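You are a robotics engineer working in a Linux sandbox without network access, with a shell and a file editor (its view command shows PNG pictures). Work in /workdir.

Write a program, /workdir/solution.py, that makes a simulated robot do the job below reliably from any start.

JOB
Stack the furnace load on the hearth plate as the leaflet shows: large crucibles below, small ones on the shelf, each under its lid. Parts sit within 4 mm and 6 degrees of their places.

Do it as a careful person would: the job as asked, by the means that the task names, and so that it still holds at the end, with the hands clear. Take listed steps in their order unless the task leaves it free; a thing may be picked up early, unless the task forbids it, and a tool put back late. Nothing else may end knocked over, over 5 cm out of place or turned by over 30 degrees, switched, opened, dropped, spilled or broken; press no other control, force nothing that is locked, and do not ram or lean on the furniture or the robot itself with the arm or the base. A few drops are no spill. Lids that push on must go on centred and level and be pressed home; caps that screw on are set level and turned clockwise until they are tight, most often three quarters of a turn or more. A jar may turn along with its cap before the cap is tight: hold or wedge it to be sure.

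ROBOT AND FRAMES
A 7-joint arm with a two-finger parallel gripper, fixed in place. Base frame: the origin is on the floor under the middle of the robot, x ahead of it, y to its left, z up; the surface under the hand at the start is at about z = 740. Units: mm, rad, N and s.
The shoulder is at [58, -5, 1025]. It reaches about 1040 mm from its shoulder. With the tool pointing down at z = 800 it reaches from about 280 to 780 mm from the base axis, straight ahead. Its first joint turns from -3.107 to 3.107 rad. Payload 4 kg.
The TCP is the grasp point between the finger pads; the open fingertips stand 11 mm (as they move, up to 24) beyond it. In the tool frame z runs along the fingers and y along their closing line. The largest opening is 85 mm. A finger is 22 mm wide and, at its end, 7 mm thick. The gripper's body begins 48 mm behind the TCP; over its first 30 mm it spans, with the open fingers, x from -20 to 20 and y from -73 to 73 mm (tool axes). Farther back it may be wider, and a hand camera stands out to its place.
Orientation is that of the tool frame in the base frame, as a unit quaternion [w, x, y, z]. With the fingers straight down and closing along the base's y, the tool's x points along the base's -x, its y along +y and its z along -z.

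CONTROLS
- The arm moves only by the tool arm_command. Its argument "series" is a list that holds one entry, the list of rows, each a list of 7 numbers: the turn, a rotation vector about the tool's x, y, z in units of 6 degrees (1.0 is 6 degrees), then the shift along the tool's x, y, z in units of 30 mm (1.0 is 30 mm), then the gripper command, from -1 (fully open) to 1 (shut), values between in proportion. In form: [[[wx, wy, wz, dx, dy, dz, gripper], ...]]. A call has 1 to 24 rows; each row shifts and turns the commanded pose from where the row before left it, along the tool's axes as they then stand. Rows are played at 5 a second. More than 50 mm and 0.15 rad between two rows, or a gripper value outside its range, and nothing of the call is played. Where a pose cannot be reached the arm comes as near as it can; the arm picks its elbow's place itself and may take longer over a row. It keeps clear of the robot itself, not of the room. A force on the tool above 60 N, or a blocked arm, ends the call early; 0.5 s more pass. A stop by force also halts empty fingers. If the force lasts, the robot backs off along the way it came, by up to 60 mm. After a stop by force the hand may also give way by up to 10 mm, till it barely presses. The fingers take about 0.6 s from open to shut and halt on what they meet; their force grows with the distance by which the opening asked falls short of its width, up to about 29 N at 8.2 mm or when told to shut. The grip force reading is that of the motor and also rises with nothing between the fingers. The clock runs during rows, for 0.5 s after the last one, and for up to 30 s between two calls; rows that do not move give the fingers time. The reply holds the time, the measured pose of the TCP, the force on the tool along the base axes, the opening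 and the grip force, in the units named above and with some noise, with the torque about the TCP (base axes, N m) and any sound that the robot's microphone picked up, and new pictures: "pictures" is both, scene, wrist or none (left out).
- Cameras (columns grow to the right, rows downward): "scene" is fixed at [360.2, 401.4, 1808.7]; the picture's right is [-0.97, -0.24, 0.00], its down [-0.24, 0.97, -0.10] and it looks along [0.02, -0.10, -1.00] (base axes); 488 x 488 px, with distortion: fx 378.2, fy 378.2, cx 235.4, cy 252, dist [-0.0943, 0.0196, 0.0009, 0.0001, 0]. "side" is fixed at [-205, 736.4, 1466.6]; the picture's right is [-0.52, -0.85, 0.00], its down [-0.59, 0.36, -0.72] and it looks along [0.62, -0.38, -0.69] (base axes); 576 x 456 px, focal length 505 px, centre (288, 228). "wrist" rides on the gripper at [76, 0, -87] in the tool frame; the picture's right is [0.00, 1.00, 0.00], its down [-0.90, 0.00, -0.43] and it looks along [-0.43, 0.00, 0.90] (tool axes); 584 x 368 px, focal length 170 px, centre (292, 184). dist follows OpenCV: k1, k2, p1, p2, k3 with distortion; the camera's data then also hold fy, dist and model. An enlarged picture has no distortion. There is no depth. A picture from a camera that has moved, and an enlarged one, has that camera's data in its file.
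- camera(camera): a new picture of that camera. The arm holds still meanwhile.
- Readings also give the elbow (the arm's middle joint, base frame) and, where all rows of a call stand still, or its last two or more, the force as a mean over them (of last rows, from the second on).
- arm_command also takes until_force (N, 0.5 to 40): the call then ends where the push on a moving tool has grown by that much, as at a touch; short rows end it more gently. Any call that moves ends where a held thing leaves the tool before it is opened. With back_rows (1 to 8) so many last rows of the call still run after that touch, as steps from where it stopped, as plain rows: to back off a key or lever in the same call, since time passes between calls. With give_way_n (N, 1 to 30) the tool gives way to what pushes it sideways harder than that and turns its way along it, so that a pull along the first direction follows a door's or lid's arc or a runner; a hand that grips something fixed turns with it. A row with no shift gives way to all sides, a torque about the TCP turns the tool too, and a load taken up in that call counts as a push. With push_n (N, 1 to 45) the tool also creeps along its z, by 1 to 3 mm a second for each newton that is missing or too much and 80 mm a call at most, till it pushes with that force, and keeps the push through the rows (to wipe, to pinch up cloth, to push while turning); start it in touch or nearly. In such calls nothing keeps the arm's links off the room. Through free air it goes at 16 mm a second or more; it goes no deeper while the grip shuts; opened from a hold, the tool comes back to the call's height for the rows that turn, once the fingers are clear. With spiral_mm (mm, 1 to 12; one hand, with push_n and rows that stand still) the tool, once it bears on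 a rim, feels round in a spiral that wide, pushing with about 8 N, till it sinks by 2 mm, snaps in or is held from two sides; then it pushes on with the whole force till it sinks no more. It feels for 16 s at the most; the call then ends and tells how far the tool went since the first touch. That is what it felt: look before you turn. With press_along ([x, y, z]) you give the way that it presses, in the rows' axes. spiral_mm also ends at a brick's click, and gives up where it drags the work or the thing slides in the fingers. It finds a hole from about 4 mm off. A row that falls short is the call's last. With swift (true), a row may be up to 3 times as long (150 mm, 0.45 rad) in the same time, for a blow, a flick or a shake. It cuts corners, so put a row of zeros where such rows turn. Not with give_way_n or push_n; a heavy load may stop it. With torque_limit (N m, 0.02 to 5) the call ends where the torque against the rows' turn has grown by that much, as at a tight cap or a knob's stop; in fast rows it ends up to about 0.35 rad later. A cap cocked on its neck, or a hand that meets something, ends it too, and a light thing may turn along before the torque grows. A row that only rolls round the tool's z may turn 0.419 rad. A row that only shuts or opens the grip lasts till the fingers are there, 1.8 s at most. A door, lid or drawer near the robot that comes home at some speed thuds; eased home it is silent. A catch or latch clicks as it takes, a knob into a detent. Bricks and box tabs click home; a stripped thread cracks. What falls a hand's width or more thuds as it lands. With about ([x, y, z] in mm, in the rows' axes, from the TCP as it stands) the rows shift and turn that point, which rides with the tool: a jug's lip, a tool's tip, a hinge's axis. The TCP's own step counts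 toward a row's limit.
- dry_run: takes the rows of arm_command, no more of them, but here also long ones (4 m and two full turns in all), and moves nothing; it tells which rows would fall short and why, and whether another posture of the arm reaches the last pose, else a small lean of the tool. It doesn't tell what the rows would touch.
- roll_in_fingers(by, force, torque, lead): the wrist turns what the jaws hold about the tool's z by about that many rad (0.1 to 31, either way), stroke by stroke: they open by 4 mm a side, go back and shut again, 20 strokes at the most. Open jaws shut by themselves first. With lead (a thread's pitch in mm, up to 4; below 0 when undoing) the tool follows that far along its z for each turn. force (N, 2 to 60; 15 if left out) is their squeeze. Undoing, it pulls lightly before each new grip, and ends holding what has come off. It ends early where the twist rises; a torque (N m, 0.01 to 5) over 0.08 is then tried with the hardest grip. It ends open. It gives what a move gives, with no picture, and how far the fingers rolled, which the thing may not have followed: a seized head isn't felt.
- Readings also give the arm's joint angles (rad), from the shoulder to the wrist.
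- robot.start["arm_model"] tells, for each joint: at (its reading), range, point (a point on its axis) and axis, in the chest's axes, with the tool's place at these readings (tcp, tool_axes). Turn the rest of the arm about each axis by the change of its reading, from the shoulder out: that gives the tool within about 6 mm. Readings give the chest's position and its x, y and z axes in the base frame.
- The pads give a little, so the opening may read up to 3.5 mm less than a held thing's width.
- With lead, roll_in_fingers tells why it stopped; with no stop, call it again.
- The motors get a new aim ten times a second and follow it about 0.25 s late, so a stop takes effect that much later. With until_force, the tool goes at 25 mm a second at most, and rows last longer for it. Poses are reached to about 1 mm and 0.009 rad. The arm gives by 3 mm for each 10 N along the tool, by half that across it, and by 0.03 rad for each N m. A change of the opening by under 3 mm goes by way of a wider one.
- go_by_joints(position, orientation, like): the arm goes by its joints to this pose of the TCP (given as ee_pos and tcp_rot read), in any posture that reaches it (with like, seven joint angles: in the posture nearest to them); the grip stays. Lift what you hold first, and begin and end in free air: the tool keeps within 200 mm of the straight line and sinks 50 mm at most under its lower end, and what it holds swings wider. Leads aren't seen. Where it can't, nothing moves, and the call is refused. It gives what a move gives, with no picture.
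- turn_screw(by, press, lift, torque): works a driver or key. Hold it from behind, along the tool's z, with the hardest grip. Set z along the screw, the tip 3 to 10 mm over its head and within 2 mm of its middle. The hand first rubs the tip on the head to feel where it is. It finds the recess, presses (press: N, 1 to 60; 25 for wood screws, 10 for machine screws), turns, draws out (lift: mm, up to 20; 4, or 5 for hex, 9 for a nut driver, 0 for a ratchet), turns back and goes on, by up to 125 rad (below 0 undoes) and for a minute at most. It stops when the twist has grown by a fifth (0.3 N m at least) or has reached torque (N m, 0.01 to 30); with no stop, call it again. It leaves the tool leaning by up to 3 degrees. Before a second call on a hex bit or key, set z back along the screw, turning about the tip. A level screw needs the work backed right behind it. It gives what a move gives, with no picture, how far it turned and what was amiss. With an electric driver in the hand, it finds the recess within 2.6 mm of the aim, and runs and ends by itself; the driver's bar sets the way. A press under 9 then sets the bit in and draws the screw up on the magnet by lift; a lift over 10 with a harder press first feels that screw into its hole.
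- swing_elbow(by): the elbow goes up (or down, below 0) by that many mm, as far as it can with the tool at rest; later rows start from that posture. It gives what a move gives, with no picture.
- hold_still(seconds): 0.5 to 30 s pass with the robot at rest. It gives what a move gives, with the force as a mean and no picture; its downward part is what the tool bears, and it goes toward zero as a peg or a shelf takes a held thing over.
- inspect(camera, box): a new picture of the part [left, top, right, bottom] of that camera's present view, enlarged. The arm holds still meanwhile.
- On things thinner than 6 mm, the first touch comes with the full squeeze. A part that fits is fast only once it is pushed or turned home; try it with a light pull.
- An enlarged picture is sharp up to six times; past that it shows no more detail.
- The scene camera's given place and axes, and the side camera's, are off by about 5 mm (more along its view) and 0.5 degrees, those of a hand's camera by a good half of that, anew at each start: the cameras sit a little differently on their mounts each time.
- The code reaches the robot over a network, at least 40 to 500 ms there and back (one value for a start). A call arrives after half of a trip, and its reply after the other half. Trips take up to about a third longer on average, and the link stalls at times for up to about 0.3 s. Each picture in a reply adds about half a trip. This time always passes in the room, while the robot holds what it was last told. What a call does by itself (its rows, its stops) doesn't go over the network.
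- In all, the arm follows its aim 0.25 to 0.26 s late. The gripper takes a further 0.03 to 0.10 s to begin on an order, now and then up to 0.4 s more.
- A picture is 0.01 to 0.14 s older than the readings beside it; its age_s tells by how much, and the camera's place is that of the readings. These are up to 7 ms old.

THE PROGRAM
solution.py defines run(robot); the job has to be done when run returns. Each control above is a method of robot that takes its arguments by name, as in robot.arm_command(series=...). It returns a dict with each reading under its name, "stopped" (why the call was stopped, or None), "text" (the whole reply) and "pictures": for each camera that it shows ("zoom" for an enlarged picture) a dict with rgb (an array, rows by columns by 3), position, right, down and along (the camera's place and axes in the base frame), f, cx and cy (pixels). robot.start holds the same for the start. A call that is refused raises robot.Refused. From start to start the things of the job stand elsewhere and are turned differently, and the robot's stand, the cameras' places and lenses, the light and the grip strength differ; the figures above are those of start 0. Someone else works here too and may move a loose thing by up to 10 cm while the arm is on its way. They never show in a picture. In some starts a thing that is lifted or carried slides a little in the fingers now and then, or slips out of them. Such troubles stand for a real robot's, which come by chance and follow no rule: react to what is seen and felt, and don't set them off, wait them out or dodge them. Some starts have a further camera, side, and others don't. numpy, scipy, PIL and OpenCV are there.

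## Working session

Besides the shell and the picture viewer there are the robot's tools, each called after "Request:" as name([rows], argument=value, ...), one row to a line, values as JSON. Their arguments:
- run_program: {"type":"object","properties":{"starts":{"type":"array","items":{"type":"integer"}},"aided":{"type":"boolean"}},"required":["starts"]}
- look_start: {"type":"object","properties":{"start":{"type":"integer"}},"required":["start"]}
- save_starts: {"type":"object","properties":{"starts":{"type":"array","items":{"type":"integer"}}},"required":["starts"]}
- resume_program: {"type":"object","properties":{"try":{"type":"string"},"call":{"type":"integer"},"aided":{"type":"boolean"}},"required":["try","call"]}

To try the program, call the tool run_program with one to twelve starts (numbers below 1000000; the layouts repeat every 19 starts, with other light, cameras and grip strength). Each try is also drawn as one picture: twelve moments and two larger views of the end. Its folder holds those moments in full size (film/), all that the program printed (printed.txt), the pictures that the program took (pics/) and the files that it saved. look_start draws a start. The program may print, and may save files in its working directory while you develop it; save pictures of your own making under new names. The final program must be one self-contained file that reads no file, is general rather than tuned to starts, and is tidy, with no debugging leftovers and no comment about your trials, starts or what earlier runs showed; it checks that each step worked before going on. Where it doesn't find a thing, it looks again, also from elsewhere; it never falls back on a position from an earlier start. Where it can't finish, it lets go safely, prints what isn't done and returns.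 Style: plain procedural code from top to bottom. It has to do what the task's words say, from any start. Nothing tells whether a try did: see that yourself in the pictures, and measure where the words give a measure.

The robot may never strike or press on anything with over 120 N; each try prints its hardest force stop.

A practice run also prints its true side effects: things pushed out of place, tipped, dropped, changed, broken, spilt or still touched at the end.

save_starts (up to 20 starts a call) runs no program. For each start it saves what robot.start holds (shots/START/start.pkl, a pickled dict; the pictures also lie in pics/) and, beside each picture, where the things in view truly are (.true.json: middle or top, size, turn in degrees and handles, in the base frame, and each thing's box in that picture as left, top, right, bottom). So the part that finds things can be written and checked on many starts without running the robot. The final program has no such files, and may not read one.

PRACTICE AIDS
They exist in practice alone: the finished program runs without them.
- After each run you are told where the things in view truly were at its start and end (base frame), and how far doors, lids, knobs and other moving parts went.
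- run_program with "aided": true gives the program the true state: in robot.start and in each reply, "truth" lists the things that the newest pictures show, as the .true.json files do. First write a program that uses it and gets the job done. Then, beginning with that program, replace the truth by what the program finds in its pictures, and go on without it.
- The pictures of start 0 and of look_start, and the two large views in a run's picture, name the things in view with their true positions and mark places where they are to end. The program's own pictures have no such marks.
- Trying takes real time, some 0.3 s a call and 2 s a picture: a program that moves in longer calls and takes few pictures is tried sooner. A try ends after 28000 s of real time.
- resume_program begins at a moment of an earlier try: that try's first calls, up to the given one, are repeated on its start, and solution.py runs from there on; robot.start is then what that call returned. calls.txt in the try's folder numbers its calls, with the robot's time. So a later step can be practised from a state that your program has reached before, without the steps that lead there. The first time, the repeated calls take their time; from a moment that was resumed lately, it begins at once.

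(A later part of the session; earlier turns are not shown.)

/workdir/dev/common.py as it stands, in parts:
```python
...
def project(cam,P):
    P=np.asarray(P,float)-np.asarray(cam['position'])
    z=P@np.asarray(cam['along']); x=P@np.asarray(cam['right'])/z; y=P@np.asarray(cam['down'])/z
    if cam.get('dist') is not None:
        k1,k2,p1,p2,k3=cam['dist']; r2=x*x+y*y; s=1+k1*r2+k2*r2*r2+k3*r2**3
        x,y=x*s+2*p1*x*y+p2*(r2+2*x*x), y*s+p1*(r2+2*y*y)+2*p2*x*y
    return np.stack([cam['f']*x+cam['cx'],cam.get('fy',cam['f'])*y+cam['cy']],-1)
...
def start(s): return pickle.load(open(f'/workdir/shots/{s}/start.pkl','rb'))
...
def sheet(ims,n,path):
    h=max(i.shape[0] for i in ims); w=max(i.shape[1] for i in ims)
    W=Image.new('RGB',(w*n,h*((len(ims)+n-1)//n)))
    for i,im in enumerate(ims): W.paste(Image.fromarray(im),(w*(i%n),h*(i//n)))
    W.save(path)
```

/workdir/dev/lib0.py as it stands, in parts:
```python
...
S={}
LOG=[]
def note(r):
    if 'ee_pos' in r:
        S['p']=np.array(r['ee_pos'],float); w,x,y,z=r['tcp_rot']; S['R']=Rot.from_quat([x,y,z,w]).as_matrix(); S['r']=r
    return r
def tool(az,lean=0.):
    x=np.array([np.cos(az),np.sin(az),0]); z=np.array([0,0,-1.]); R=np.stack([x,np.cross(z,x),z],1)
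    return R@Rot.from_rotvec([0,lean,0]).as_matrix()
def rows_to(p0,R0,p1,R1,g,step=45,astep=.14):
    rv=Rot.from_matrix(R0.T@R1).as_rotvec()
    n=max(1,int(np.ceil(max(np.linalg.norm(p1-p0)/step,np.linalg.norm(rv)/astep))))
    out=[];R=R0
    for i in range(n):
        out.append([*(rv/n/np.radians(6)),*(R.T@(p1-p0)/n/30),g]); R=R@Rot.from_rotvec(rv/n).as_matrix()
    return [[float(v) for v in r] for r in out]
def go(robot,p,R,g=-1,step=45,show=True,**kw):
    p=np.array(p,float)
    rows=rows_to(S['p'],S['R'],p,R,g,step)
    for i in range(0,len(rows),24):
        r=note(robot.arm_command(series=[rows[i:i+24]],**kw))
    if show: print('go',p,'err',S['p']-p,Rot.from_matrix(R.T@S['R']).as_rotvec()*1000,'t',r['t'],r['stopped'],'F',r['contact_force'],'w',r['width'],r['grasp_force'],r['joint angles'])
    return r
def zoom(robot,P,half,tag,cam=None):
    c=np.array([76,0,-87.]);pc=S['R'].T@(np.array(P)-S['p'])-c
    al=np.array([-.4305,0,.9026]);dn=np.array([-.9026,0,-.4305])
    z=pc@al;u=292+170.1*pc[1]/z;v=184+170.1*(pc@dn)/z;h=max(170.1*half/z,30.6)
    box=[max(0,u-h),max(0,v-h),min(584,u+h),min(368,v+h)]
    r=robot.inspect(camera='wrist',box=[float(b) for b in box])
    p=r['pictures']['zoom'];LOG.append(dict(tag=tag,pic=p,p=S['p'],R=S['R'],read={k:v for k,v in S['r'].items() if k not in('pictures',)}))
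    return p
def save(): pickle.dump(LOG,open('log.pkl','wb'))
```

```bash
cd /workdir; cut -c1-250 runs/003_start0/printed.txt | head -42; ls runs/003_start0/pics | grep png | tr '\n' ' '; cd dev; python3 -c "
from common import *
L=pickle.load(open('../runs/003_start0/log.pkl','rb'))
sheet([l['pic']['rgb'] for l in L[:6]],3,'../pics/a.png')
sheet([l['pic']['rgb'] for l in L[6:]],3,'../pics/b.png')
"
```

```text
go [466.71 404.29 889.03] err [-1.51 -0.69 -0.83] [ 0.62 -2.43  0.86] t 3.0 None F [-0.4, 0.4, -0.3] w 85.2 0.1 [0.23, 0.934, -0.71, 1.208, 0.127, 1.175, 1.592]
t: 3.0
ee_pos: [465.2, 403.6, 888.2]
tcp_rot: [-0.199, 0.374, 0.902, 0.082]
contact_force: [-0.4, 0.4, -0.3]
ft_torque: [0.01, 0.03, 0.0]
width: 85.2
grasp_force: 0.1
joint angles: [0.23, 0.934, -0.71, 1.208, 0.127, 1.175, 1.592]
elbow: [389.8, 67.1, 1279.8]
joints allow a turn about the tool's z of: [5.236, -1.92]
chest position: [-0.1, 0.1, 1024.8]
chest axes: [[1.0, 0.0, 0.0], [0.0, 1.0, 0.0], [0.0, 0.0, 1.0]]
[-1.41 -0.69 -0.83] [ 0.62 -2.43  0.86]
go [348.71 311.29 893.03] err [-1.41 -0.59  1.27] [ 0.62 -2.43  0.86] t 6.5 None F [0.2, 0.0, -0.1] w 85.2 0.0 [-0.007, 0.679, -0.819, 1.784, 0.054, 0.897, 1.623]

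[-1.31 -0.49  1.27] [ 0.62 -2.43  0.86]
go [421.29 404.29 889.03] err [ 3.01  0.31 -0.23] [-0.71  2.09  1.02] t 11.7 None F [0.4, -0.4, 0.2] w 85.2 0.2 [0.953, 0.485, 0.14, 1.897, -0.122, 0.326, 0.047]

[ 3.21  0.11 -0.53] [-0.71  2.09  1.02]
go [303.29 311.29 893.03] err [ 0.31 -0.89  1.27] [ 6.47 -5.83  3.39] t 15.4 None F [0.2, -0.8, 0.5] w 85.2 0.1 [1.196, 0.215, 0.286, 2.339, -0.035, 0.169, -0.112]

[ 0.31 -0.89  1.37] [ 6.47 -5.83  3.39]
go [421.29 449.71 889.03] err [-0.49  3.09 -1.03] [ 4.01  4.95 -0.29] t 19.9 None F [-0.7, 0.7, 0.0] w 85.2 0.0 [1.531, 1.019, 0.986, 1.155, -0.363, 1.304, -1.529]

[-0.29  3.09 -0.73] [ 6.21  4.37 -1.69]
go [303.29 356.71 893.03] err [-2.19 -3.31  1.77] [ 2.34 -7.7   3.13] t 22.7 None F [-0.8, -0.4, 0.8] w 85.2 0.0 [1.894, 0.799, 1.103, 1.723, -0.309, 1.075, -1.555]

[-1.29 -2.91  1.47] [-2.64  0.7   2.02]
go [302.  353.8 920. ] err [-0.6  0.2  0.2] [ 3.26 -3.13 -1.17] t 25.1 None F [0.6, -0.2, -0.8] w 85.2 0.0 [1.908, 0.768, 1.129, 1.684, -0.272, 1.14, -1.562]
go [160. 422. 920.] err [2.1 2.  0.1] [-0.32 -4.46  1.36] t 29.1 None F [0.3, 0.8, 0.1] w 85.2 0.1 [1.443, 0.433, 0.159, 1.738, -0.082, 0.977, -0.469]
go [160. 422. 920.] err [ 0.2  0.7 -0.3] [-1.08  2.61  0.49] t 32.1 None F [0.3, 0.1, -0.7] w 85.2 0.0 [1.175, 0.443, -0.227, 1.738, 0.117, 0.972, 0.911]
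go [160. 422. 830.] err [-1.5 -0.1  0.7] [-0.77 -1.85  3.11] t 33.1 None F [0.2, -0.9, -0.8] w 85.2 0.0 [1.218, 0.583, -0.176, 1.854, 0.15, 0.716, 0.874]
go [142.62 439.38 810.  ] err [ 0.88 -0.98 -1.1 ] [-4.61 -1.5  -5.01] t 35.1 None F [0.9, -0.2, -0.4] w 85.2 0.0 [1.667, 0.925, 0.038, 1.401, 0.375, 1.314, 0.538]
go [143.5 438.4 920. ] err [ 1.3  0.2 -1.3] [0. 0. 0.] t 37.4 None F [0.0, -0.2, -0.9] w 85.2 0.0 [1.667, 0.766, 0.044, 1.323, 0.367, 1.534, 0.63]
go [215. 454. 920.] err [-1.2 -0.9  2.2] [ 3.38 -2.93 -0.49] t 40.4 None F [0.3, -0.1, -0.2] w 85.2 0.2 [1.436, 0.524, 0.304, 1.592, -0.178, 1.056, -0.297]
go [215. 454. 920.] err [-0.4  0.3 -1.7] [ 0.32 -4.46  0.49] t 43.5 None F [0.3, 0.1, 0.6] w 85.2 0.0 [1.178, 0.529, -0.098, 1.583, 0.061, 1.033, 1.063]
go [215. 454. 830.] err [0.1 0.4 0.8] [-1.08  2.61  0.49] t 44.5 None F [0.1, -0.2, -0.3] w 85.2 0.1 [1.194, 0.653, -0.068, 1.693, 0.056, 0.796, 1.066]
go [197.62 471.38 810.  ] err [-0.22  0.72  0.6 ] [-0.7   2.39  2.31] t 46.4 None F [0.5, -0.8, 0.1] w 85.2 0.0 [1.63, 0.983, 0.164, 1.257, 0.314, 1.34, 0.705]
go [197.4 472.1 920. ] err [-1.  -0.1 -0.5] [0. 0. 0.] t 47.9 None F [-1.5, -0.6, 0.1] w 85.2 0.1 [1.637, 0.836, 0.18, 1.178, 0.319, 1.548, 0.792]
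go [545. 185. 920.] err [-0.1 -1.4  1.4] [-3.38  2.93 -0.49] t 51.7 None F [-0.2, -0.9, 0.4] w 85.2 0.0 [0.623, 0.618, 0.442, 1.454, -0.278, 1.127, 0.649]
go [545. 185. 920.] err [1.2 0.8 0.6] [ 0.77  1.85 -3.2 ] t 55.5 None F [0.0, 0.7, 0.8] w 85.2 0.1 [0.836, 0.71, 0.841, 1.452, -0.541, 1.22, -0.712]
000_scene.png 000_side.png 000_wrist.png 001_wrist.png 003_zoom.png 004_wrist.png 007_zoom.png 008_wrist.png 011_zoom.png 012_wrist.png 014_zoom.png 015_wrist.png 018_zoom.png 019_wrist.png 021_zoom.png 027_wrist.png 028_zoom.png 029_wrist.png 030_zoom.png 036_wrist.png 037_zoom.png 038_wrist.png 039_zoom.png 044_wrist.png 046_zoom.png 047_wrist.png 048_zoom.png 053_wrist.png 054_zoom.png 055_wrist.png 057_zoom.png 059_wrist.png 060_wrist.png 061_wrist.png 063_wrist.png 064_wrist.png 065_wrist.png 066_wrist.png 
```

View /workdir/pics/a.png

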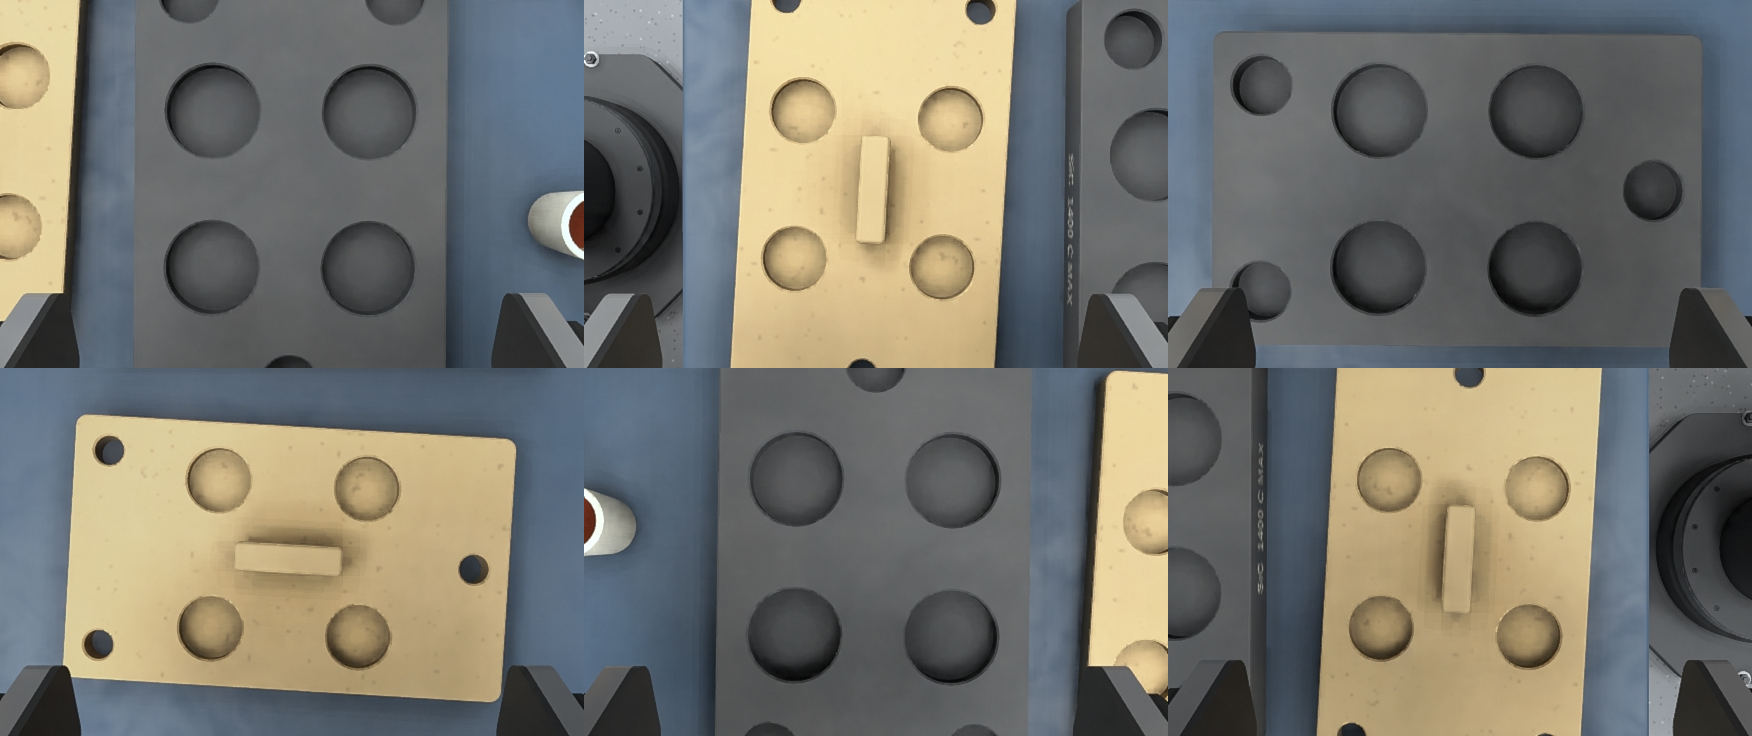

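View /workdir/pics/b.png

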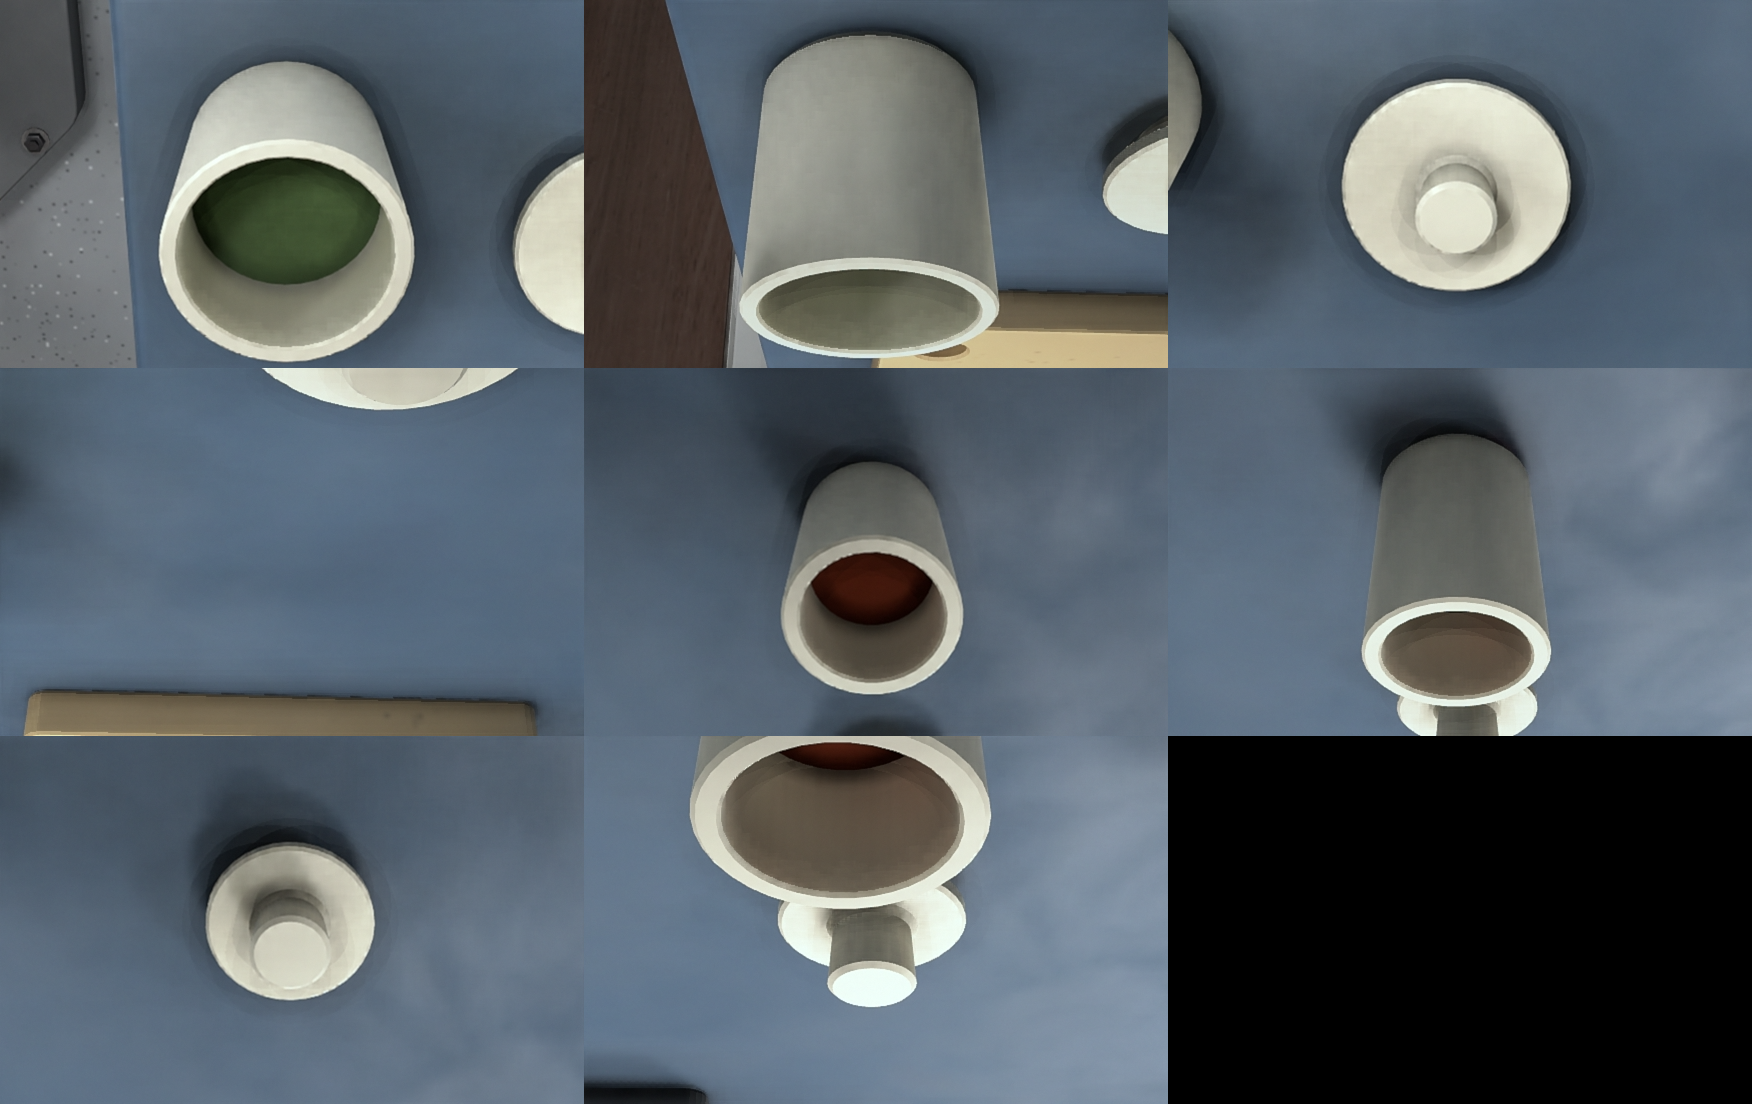

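View /workdir/runs/003_start0/film.png

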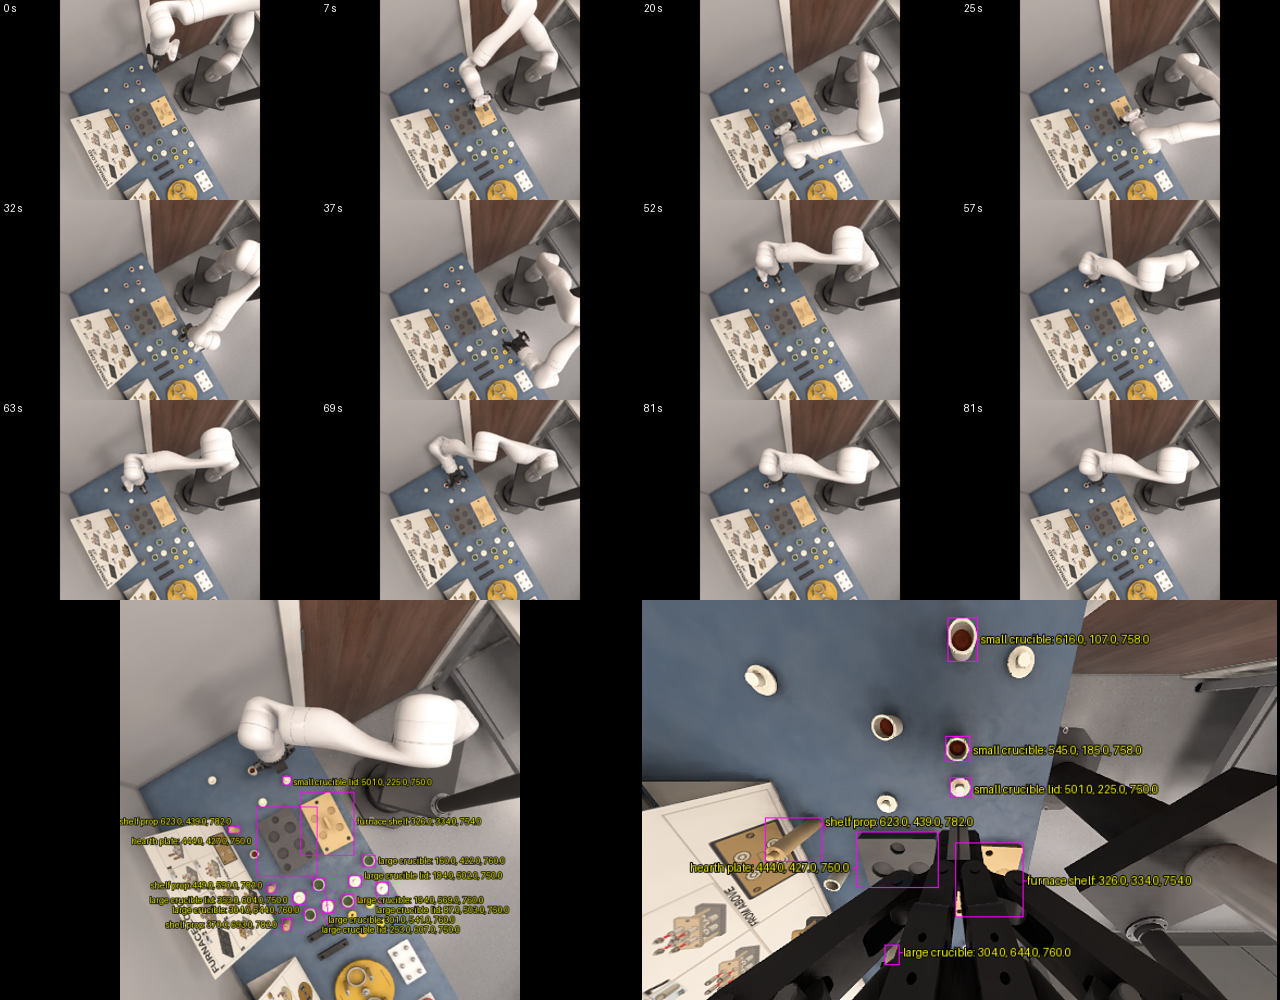

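```bash
cd /workdir; python3 - <<'EOF'
s=open('dev/lib0.py').read()
s=s.replace("rows=rows_to(S['p'],S['R'],p,R,g,step)","rows=rows_to(S.get('cp',S['p']),S.get('cR',S['R']),p,R,g,step);S['cp']=p;S['cR']=R")
open('dev/lib0.py','w').write(s)
EOF
cat dev/lib0.py > solution.py; cat >> solution.py <<'EOF'
def fine(robot,p,R,g=-1):
    p=np.array(p,float)
    for i in range(3):
        e=p-S['p']; eR=S['R'].T@R
        go(robot,S['cp']+e,S['cR']@eR,g,show=False)
        print('   fine',S['p']-p,Rot.from_matrix(R.T@S['R']).as_rotvec()*1000,'cmd off',S['cp']-p)
def run(robot):
    note(robot.start)
    T=robot.start['truth']
    g=lambda n:[np.array(t['centre']) for t in T if t['name']==n]
    H=g('hearth plate')[0];Sh=g('furnace shelf')[0]
    A=np.radians
    go(robot,[*H[:2],950],tool(A(135)))
    go(robot,[*H[:2],800],tool(A(135)));fine(robot,[*H[:2],800],tool(A(135)))
    ex=np.array([1,-1,0])/2**.5;ey=np.array([1,1,0])/2**.5
    zoom(robot,H+[0,0,10]-32*ex+32*ey,22,'well')
    zoom(robot,H+[0,0,10]-82*ex-42*ey,16,'socket')
    go(robot,[*Sh[:2],800],tool(A(135)));fine(robot,[*Sh[:2],800],tool(A(135)))
    zoom(robot,Sh+[0,0,-4]-30*ex+32*ey,18,'swell')
    zoom(robot,Sh+[0,0,-4]-80*ex+44*ey,12,'shole')
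    go(robot,[*Sh[:2],900],tool(A(135)))
    x=-ex
    for tag,C,d,h in (('ll',np.array([87,503,750]),20,790),('lc',np.array([160,422,760]),20,800),('shelf',Sh-40*ex,40,810),('prop',np.array([449,590,782]),50,840)):
        go(robot,[*S['cp'][:2],920],S['cR'])
        R=tool(A(135),A(-50))
        go(robot,np.array([*C[:2],920])+x*d,R)
        go(robot,np.array([*C[:2],h])+x*d,R,pictures='wrist')
        zoom(robot,C,{'prop':48,'shelf':40}.get(tag,25),tag)
    go(robot,[*S['cp'][:2],920],S['cR'])
    C=np.array([501,225,750])
    go(robot,np.array([*C[:2],920])+x*d,R)
    go(robot,np.array([*C[:2],790])+x*10,R,pictures='wrist')
    zoom(robot,C,20,'sl')
    go(robot,[*S['cp'][:2],920],S['cR'])
    side=robot.start['pictures']['side']
    for az in (58,148):
      for gr in (-1,.5):
        go(robot,[300,400,950],tool(A(az)),gr);go(robot,[300,400,950],tool(A(az)),gr)
        v=np.array([300,400,1050])-side['position'];u=288+side['f']*(v@side['right'])/(v@side['along']);w=228+side['f']*(v@side['down'])/(v@side['along'])
        r=robot.inspect(camera='side',box=[u-90,max(0,w-120),u+90,w+70]);LOG.append(dict(tag='hand',pic=r['pictures']['zoom'],p=S['p'],R=S['R']))
    save()
EOF
```

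```text
(no output)
```

Request:
run_program(starts=[0], aided=true)

```text
start 0: the program ran to its end; ended at 53 s after 47 calls; force stops 0; side effects: none; picture: runs/004_start0/film.png
truly, at the start (base frame, mm): hearth plate middle [444.0, 427.0, 750.0], turned -45.0 degrees; furnace shelf middle [326.0, 334.0, 754.0], turned -48.0 degrees; shelf prop middle [449.0, 590.0, 782.0], turned -147.0 degrees; shelf prop middle [623.0, 439.0, 782.0], turned 120.0 degrees; shelf prop middle [370.0, 693.0, 782.0], turned -1.0 degrees; large crucible middle [160.0, 422.0, 760.0], turned -66.0 degrees; large crucible lid middle [215.0, 454.0, 750.0], turned 40.0 degrees; large crucible middle [194.0, 569.0, 760.0], turned 44.0 degrees; large crucible lid middle [87.0, 503.0, 750.0], turned 73.0 degrees; large crucible middle [301.0, 541.0, 760.0], turned 49.0 degrees; large crucible lid middle [353.0, 604.0, 750.0], turned 162.0 degrees; large crucible middle [304.0, 644.0, 760.0], turned -131.0 degrees; large crucible lid middle [253.0, 607.0, 750.0], turned 42.0 degrees; small crucible middle [545.0, 185.0, 758.0], turned 1.0 degrees; small crucible lid middle [501.0, 225.0, 750.0], turned 176.0 degrees; small crucible middle [616.0, 107.0, 758.0], turned 25.0 degrees
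truly, at the end (base frame, mm): hearth plate middle [444.0, 427.0, 750.0], turned -45.0 degrees; furnace shelf middle [326.0, 334.0, 754.0], turned -48.0 degrees; shelf prop middle [449.0, 590.0, 782.0], turned -147.0 degrees; shelf prop middle [623.0, 439.0, 782.0], turned 120.0 degrees; shelf prop middle [370.0, 693.0, 782.0], turned -1.0 degrees; large crucible middle [160.0, 422.0, 760.0], turned -66.0 degrees; large crucible lid middle [215.0, 454.0, 750.0], turned 40.0 degrees; large crucible middle [194.0, 569.0, 760.0], turned 44.0 degrees; large crucible lid middle [87.0, 503.0, 750.0], turned 73.0 degrees; large crucible middle [301.0, 541.0, 760.0], turned 49.0 degrees; large crucible lid middle [353.0, 604.0, 750.0], turned 162.0 degrees; large crucible middle [304.0, 644.0, 760.0], turned -131.0 degrees; large crucible lid middle [253.0, 607.0, 750.0], turned 42.0 degrees; small crucible middle [545.0, 185.0, 758.0], turned 1.0 degrees; small crucible lid middle [501.0, 225.0, 750.0], turned 176.0 degrees; small crucible middle [616.0, 107.0, 758.0], turned 25.0 degrees
[ 1.63 14.47 -0.63] t 26.9 None F [-0.2, 0.2, -0.3] w 85.2 0.1 [1.611, 1.011, 0.229, 1.447, 0.475, 1.304, 0.651]
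go [269.43 390.57 920.  ] err [ 5.87 -3.07 -2.4 ] [-2.14 18.   -1.76] t 28.5 None F [-0.3, 0.5, 0.1] w 85.2 0.1 [1.616, 0.82, 0.25, 1.421, 0.489, 1.478, 0.771]
go [413.64 625.36 920.  ] err [-41.74 -77.36  -2.1 ] [ 0.32 17.62 -0.87] t 30.7 None F [-0.1, 0.7, 0.7] w 85.2 0.0 [1.377, 1.4, 0.279, 0.086, 0.524, 2.053, 1.244]
go [413.64 625.36 840.  ] err [-45.14 -75.66  -1.7 ] [ 2.32 16.15 -0.96] t 31.9 None F [-0.4, -0.2, -1.6] w 85.2 0.0 [1.398, 1.442, 0.253, 0.25, 0.494, 1.897, 1.108]
go [413.64 625.36 920.  ] err [-40.34 -77.36  -4.  ] [-0.98 20.76 -1.11] t 33.2 None F [0.4, 0.1, -0.7] w 85.2 0.0 [1.377, 1.391, 0.278, 0.108, 0.52, 2.037, 1.237]
go [465.64 260.36 920.  ] err [-38.64 -76.86  -8.7 ] [ 0.32 17.62 -0.87] t 36.5 None F [-0.6, 0.5, 0.1] w 85.2 0.1 [1.326, 0.599, 0.4, 1.99, 0.787, 0.951, 0.798]
go [493.93 232.07 790.  ] err [-42.13 -74.37  -9.7 ] [-0.37 15.94 -0.55] t 38.1 None F [-0.8, 0.7, 0.6] w 85.2 0.2 [1.286, 0.937, 0.469, 2.046, 0.922, 0.599, 0.527]
go [493.93 232.07 920.  ] err [-39.43 -77.37  -9.  ] [ 1.01 19.3  -1.19] t 39.7 None F [-0.4, 0.6, 0.5] w 85.2 0.1 [1.262, 0.59, 0.443, 2.025, 0.845, 0.867, 0.826]
go [300. 400. 950.] err [-39.9 -75.9  -3.9] [15.15  1.54  0.04] t 42.7 None F [0.2, 0.2, 0.1] w 85.2 0.1 [1.295, 0.288, 0.37, 1.88, -0.14, 0.995, 0.15]
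go [300. 400. 950.] err [-39.5 -76.2  -3.9] [15.16  1.54 -0.93] t 43.5 None F [0.2, 0.1, -0.2] w 85.2 0.1 [1.292, 0.288, 0.37, 1.88, -0.141, 0.995, 0.155]
go [300. 400. 950.] err [-39.6 -76.2  -3.9] [15.16  1.54 -0.93] t 45.0 None F [-0.4, 0.2, 0.3] w 21.8 0.0 [1.292, 0.29, 0.37, 1.88, -0.141, 0.995, 0.155]
go [300. 400. 950.] err [-39.6 -76.2  -3.9] [15.16  1.54 -0.93] t 45.8 None F [1.0, -0.1, -0.8] w 21.8 0.2 [1.292, 0.29, 0.37, 1.88, -0.141, 0.995, 0.155]
go [300. 400. 950.] err [-39.  -76.5  -4.3] [-4.1  21.99 -1.08] t 49.0 None F [-0.4, 0.3, -0.1] w 84.7 0.1 [1.035, 0.283, 0.051, 1.873, -0.042, 0.984, 1.621]
go [300. 400. 950.] err [-39.1 -76.5  -4.3] [-4.65 20.06  0.84] t 49.9 None F [0.3, 0.8, 0.2] w 84.7 0.1 [1.037, 0.283, 0.052, 1.873, -0.042, 0.984, 1.62]
go [300. 400. 950.] err [-39.1 -76.4  -4.2] [-4.65 20.06  0.84] t 51.6 None F [-0.4, 0.1, 0.5] w 21.3 0.0 [1.037, 0.283, 0.052, 1.873, -0.042, 0.984, 1.618]
go [300. 400. 950.] err [-39.1 -76.4  -4.2] [-4.65 20.06  0.84] t 52.5 None F [0.2, 0.4, -0.3] w 21.3 0.1 [1.037, 0.283, 0.052, 1.873, -0.042, 0.984, 1.618]
```

```bash
cd /workdir; cut -c1-200 runs/004_start0/printed.txt | head -19; cd dev; python3 -c "
from common import *
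L=pickle.load(open('../runs/004_start0/log.pkl','rb'))
sheet([l['pic']['rgb'] for l in L[:9]],3,'../pics/a.png')
sheet([l['pic']['rgb'] for l in L[9:]],2,'../pics/b.png')
"
```

```text
go [444. 427. 950.] err [-1.5 -0.7 -0.2] [ 0.32 -4.46  0.49] t 3.0 None F [-0.4, 0.4, -0.3] w 85.2 0.1 [0.621, 0.745, -0.452, 1.141, 0.314, 1.319, 1.312]
go [444. 427. 800.] err [-2.4 -2.2  0.8] [ 1.08 -2.61 -1.36] t 4.4 None F [-0.5, -0.3, 1.0] w 85.2 0.0 [0.63, 0.909, -0.401, 1.337, 0.387, 0.974, 1.246]
   fine [ 0.2  0.6 -0.5] [-2.93  3.38 -1.36] cmd off [ 2.4  2.2 -0.8]
   fine [ 0.3  0.5 -0.2] [ 1.08 -2.61 -1.36] cmd off [ 2.2  1.6 -0.3]
   fine [ 0.3  0.5 -0.5] [ 1.08 -2.61 -1.36] cmd off [ 1.9  1.1 -0.1]
go [326. 334. 800.] err [-1.9 -2.8  1.1] [-4.14 -4.78 -1.36] t 9.6 None F [1.0, 0.4, -0.4] w 85.2 0.0 [0.623, 0.661, -0.4, 1.904, 0.412, 0.654, 1.079]
   fine [-0.1  0.9 -0.3] [8.92 0.63 0.49] cmd off [ 1.9  2.8 -1.1]
   fine [ 0.9  1.1 -0.2] [-2.93  3.38  0.49] cmd off [ 2.   1.9 -0.8]
   fine [-0.1 -0.2 -0.1] [-2.93  3.38  0.49] cmd off [ 1.1  0.8 -0.6]
go [326. 334. 900.] err [-1.9 -0.5 -0.4] [ 4.46  0.32 -1.36] t 13.7 None F [0.7, -0.1, 0.0] w 85.2 0.1 [0.557, 0.497, -0.489, 1.787, 0.281, 0.93, 1.192]
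go [326. 334. 920.] err [-2.2 -0.9 -1.2] [ 4.46  0.32 -1.36] t 14.6 None F [-1.0, -0.4, 0.5] w 85.2 0.0 [0.546, 0.469, -0.501, 1.758, 0.264, 0.986, 1.208]
go [ 72.86 517.14 920.  ] err [ 2.34 -4.94  0.6 ] [ 1.43 17.17  1.5 ] t 17.7 None F [0.1, 0.4, -0.5] w 85.2 0.1 [1.838, 1.164, 0.195, 0.625, 0.342, 2.049, 0.709]
go [ 72.86 517.14 790.  ] err [ 1.34 -2.64  1.9 ] [-0.16 16.5   4.28] t 18.9 None F [-0.5, 1.2, 0.8] w 85.2 0.1 [1.833, 1.337, 0.164, 0.654, 0.311, 1.873, 0.6]
go [ 72.86 517.14 920.  ] err [ 4.94 -3.74  1.7 ] [-1.76 20.44 -2.78] t 20.4 None F [0.1, 0.2, -0.3] w 85.2 0.1 [1.827, 1.162, 0.169, 0.623, 0.363, 2.049, 0.709]
go [145.86 436.14 920.  ] err [ 4.54 -3.94 -2.1 ] [ 0.32 17.62 -0.87] t 21.7 None F [0.0, 0.7, -0.3] w 85.2 0.0 [1.787, 0.913, 0.195, 1.204, 0.384, 1.702, 0.66]
go [145.86 436.14 800.  ] err [ 2.14 -1.44 -0.5 ] [-0.74 13.49  0.47] t 22.9 None F [0.2, 0.5, 0.7] w 85.2 0.0 [1.789, 1.103, 0.188, 1.223, 0.351, 1.522, 0.565]
go [145.86 436.14 920.  ] err [ 3.54 -2.94 -1.1 ] [-0.29 22.44 -1.43] t 24.4 None F [0.3, 0.3, -0.8] w 85.2 0.1 [1.782, 0.911, 0.182, 1.201, 0.391, 1.707, 0.654]
go [269.43 390.57 920.  ] err [ 3.37 -3.37 -1.5 ] [ 2.69 18.6  -1.97] t 25.6 None F [-0.5, 0.4, 0.5] w 85.2 0.1 [1.611, 0.819, 0.232, 1.419, 0.494, 1.489, 0.764]
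go [269.43 390.57 810.  ] err [ 3.47 -2.27 -3.4 ] [ 1.63 14.47 -0.63] t 26.9 None F [-0.2, 0.2, -0.3] w 85.2 0.1 [1.611, 1.011, 0.229, 1.447, 0.475, 1.304, 0.651]
```

View /workdir/pics/a.png

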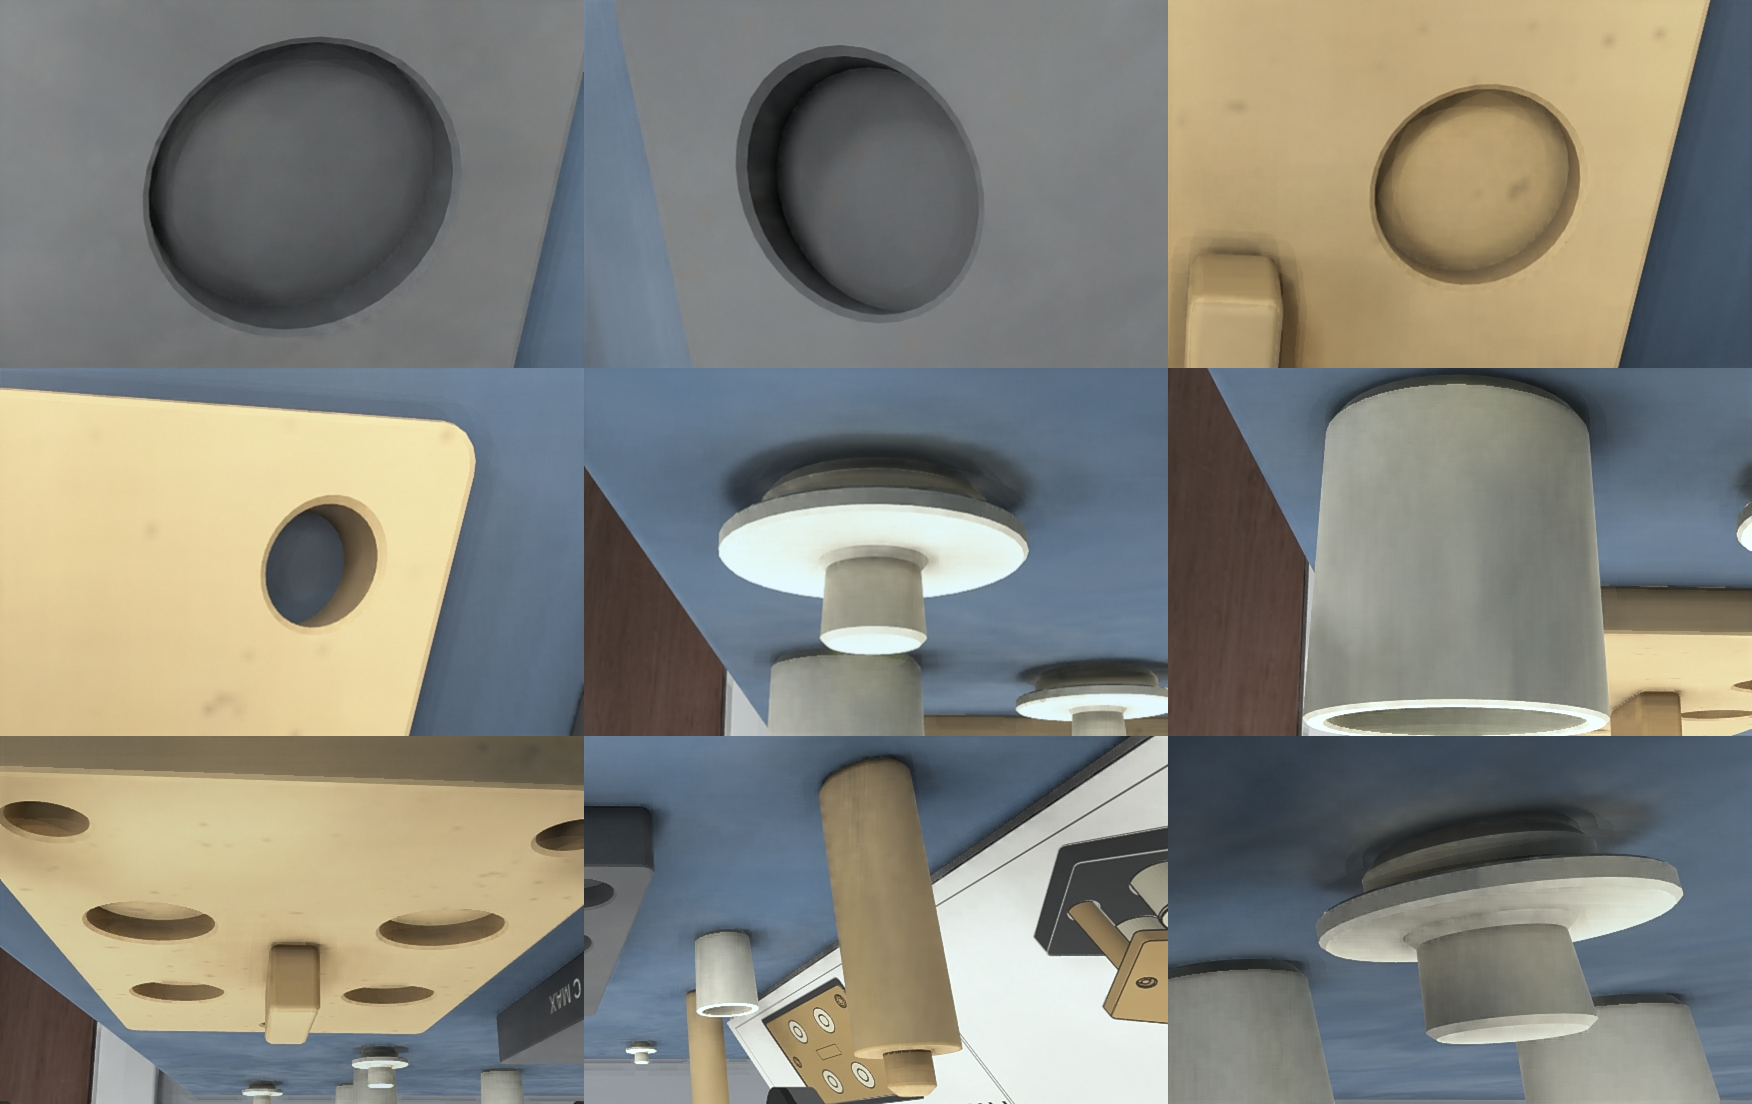

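View /workdir/pics/b.png

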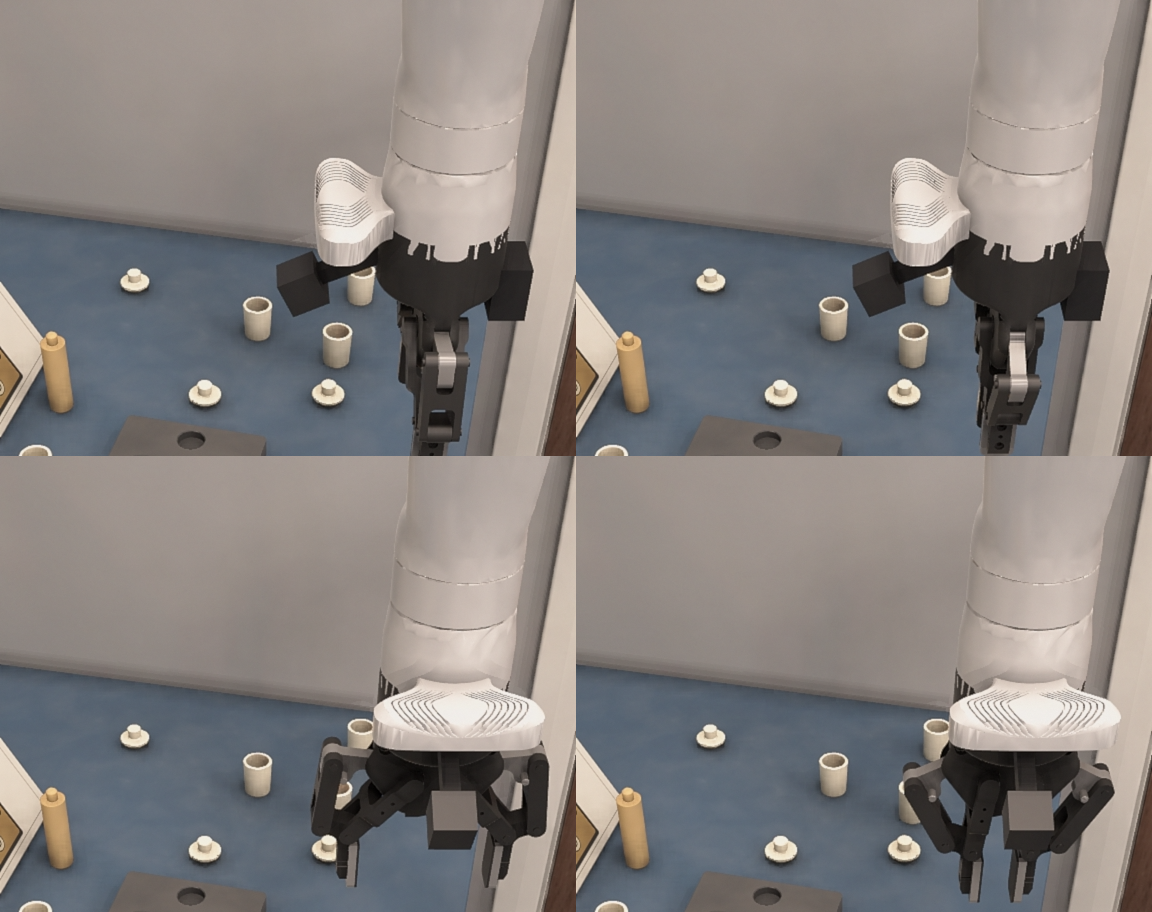

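```bash
cd /workdir/dev; cat > meas.py <<'EOF'
from common import *
from scipy.optimize import least_squares
from scipy.spatial.transform import Rotation as Rot
np.set_printoptions(precision=2,suppress=True,linewidth=160)
def fixcam(c,d):
    A=np.stack([c['right'],c['down'],c['along']],1); B=A@Rot.from_rotvec(np.array(d[3:6])/1000).as_matrix()
    return dict(c,position=c['position']+A@d[:3],right=B[:,0],down=B[:,1],along=B[:,2])
def edges(img,uv,n,reach):
    s=np.arange(-reach-1,reach+1.01,.5)
    t=np.stack([-n[:,1],n[:,0]],1)
    acc=0
    for k in (-1.5,0,1.5):
        m=(uv[:,None]+s[None,:,None]*n[:,None]+k*t[:,None]-.5).astype(np.float32)
        acc=acc+cv2.remap(img,m[...,0],m[...,1],cv2.INTER_LINEAR,borderMode=cv2.BORDER_REPLICATE)/3
    g=np.linalg.norm(acc[:,2:]-acc[:,:-2],axis=2); s=s[1:-1]
    k=np.clip(g.argmax(1),1,len(s)-2); i=np.arange(len(k))
    a,b,c=g[i,k-1],g[i,k],g[i,k+1]
    off=s[k]+.5*np.clip(.5*(a-c)/np.minimum(a-2*b+c,-1e-6),-1,1)
    h,w=img.shape[:2]
    ok=(uv[:,0]>reach)&(uv[:,0]<w-reach)&(uv[:,1]>reach)&(uv[:,1]<h-reach)&(b>=a)&(b>=c)
    return off,b*ok
def circ(x,y,z,r,n=48,a0=0,a1=2*np.pi):
    a=a0+(a1-a0)*(np.arange(n)+.5)/n
    return np.stack([x+r*np.cos(a),y+r*np.sin(a),np.full(n,z)],1),np.stack([-np.sin(a),np.cos(a),0*a],1)
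def line(a,b,n=30):
    a,b=np.array(a,float),np.array(b,float);t=(np.arange(n)+.5)/n
    return a+t[:,None]*(b-a),np.tile((b-a)/np.linalg.norm(b-a),(n,1))
def place(curves,x,y,yaw):
    R=Rot.from_rotvec([0,0,np.radians(yaw)]).as_matrix()
    return np.concatenate([c[0] for c in curves])@R.T+[x,y,0],np.concatenate([c[1] for c in curves])@R.T
def fit(model,P,free,pics,reaches,thr=4):
    for reach in reaches:
        obs=[]
        for i,c in enumerate(pics):
            cc=fixcam(c,[P[k] for k in ('cx','cy','cz','rx','ry','rz')]); X,T=model(P,cc,i)
            uv=project(cc,X);t=project(cc,X+T*.1)-uv;t/=np.linalg.norm(t,axis=1)[:,None];n=np.stack([t[:,1],-t[:,0]],1)
            sc=np.median(c['f']/((X-cc['position'])@cc['along']))
            off,w=edges(cv2.GaussianBlur(c['rgb'].astype(np.float32),(0,0),.7),uv,n,max(2,reach*sc))
            obs.append((uv+off[:,None]*n,n,w>thr,sc))
        def res(v):
            Q=dict(P,**dict(zip(free,v)));out=[]
            for i,(c,(uv,n,ok,sc)) in enumerate(zip(pics,obs)):
                cc=fixcam(c,[Q[k] for k in ('cx','cy','cz','rx','ry','rz')])
                out.append((((project(cc,model(Q,cc,i)[0])-uv)*n).sum(1)/sc)[ok])
            return np.concatenate(out)
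        r=least_squares(res,[P[k] for k in free],loss='cauchy',f_scale=max(.15,reach/4))
        P=dict(P,**dict(zip(free,r.x)))
    print('med res',np.median(abs(r.fun)),len(r.fun),{k:round(float(P[k]),2) for k in free})
    return P
def draw(model,P,pics,path,n=3,sc=1):
    ims=[]
    for i,c in enumerate(pics):
        cc=fixcam(c,[P[k] for k in ('cx','cy','cz','rx','ry','rz')]);im=cv2.resize(c['rgb'],None,fx=sc,fy=sc,interpolation=cv2.INTER_CUBIC)
        for u,v in project(cc,model(P,cc,i)[0])*sc:
            if abs(u)<5000 and abs(v)<5000: cv2.circle(im,(int(u),int(v)),0 if sc==1 else 1,(255,0,0),-1)
        ims.append(im)
    sheet(ims,n,path)
L3=pickle.load(open('../runs/003_start0/log.pkl','rb'));L4=pickle.load(open('../runs/004_start0/log.pkl','rb'))
EOF
cat > m1.py <<'EOF'
from meas import *
Ls=L3[:6]+L4[:4]
def model(P,c,i):
    if Ls[i]['tag'] in('hearth','well','socket'):
        z=P['hz']
        cs=[circ(P['wx0']+sx*P['wx'],sy*P['wy'],z-.8,P['wr']) for sx in(-1,1) for sy in(-1,1)]
        cs+=[circ(x,y,z-.8,P['pr']) for x,y in((P['p1'],P['py']),(P['p1'],-P['py']),(P['p2'],0))]
        a,b=P['ha'],P['hb'];z-=.8
        cs+=[line((-a+8,s*b,z),(a-8,s*b,z)) for s in(-1,1)]+[line((s*a,-b+8,z),(s*a,b-8,z)) for s in(-1,1)]
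        return place(cs,P['hx'],P['hy'],P['hyaw'])
    z=P['sz']
    cs=[circ(P['vx0']+sx*P['vx'],sy*P['vy'],z-.8,P['vr']) for sx in(-1,1) for sy in(-1,1)]
    cs+=[circ(x,y,z-.8,P['qr']) for x,y in((P['q1'],P['qy']),(P['q1'],-P['qy']),(P['q2'],0))]
    a,b=P['sa'],P['sb'];z-=.8
    cs+=[line((-a+8,s*b,z),(a-8,s*b,z)) for s in(-1,1)]+[line((s*a,-b+8,z),(s*a,b-8,z)) for s in(-1,1)]
    return place(cs,P['sx'],P['sy'],P['syaw'])
P=dict(cx=0,cy=0,cz=0,rx=0,ry=0,rz=0,hz=760,wx0=0,wx=32,wy=32,wr=19,p1=-81,p2=80,py=42,pr=12,ha=100,hb=64,hx=444,hy=427,hyaw=-45,
 sz=750,vx0=0,vx=32,vy=32,vr=13.5,q1=-81,q2=80,qy=42,qr=6.2,sa=95,sb=57,sx=326,sy=334,syaw=-48)
pics=[l['pic'] for l in Ls]
P=fit(model,P,['cx','cy','cz','rx','ry','rz','hx','hy','hyaw','sx','sy','syaw'],pics,[5,3])
P=fit(model,P,list(P),pics,[3,2,1.5,1,1])
pickle.dump(P,open('P0.pkl','wb'))
draw(model,P,pics[2:4]+pics[6:],'../pics/a.png')
EOF
python3 m1.py
```

```text
med res 0.2894327845873665 2244 {'cx': 0.6, 'cy': -1.6, 'cz': 5.41, 'rx': 1.84, 'ry': 1.45, 'rz': 27.75, 'hx': 443.73, 'hy': 427.25, 'hyaw': -46.94, 'sx': 325.41, 'sy': 334.2, 'syaw': -49.95}
med res 0.09430684311637821 2318 {'cx': 0.63, 'cy': -0.96, 'cz': 4.63, 'rx': 4.16, 'ry': 1.24, 'rz': 25.86, 'hz': 759.7, 'wx0': 0.21, 'wx': 31.97, 'wy': 32.1, 'wr': 19.19, 'p1': -80.07, 'p2': 80.33, 'py': 42.13, 'pr': 12.14, 'ha': 100.39, 'hb': 64.26, 'hx': 443.56, 'hy': 427.41, 'hyaw': -46.86, 'sz': 751.5, 'vx0': -0.05, 'vx': 31.94, 'vy': 31.96, 'vr': 13.9, 'q1': -80.19, 'q2': 80.07, 'qy': 42.04, 'qr': 6.35, 'sa': 95.2, 'sb': 57.07, 'sx': 325.26, 'sy': 334.32, 'syaw': -49.78}
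```

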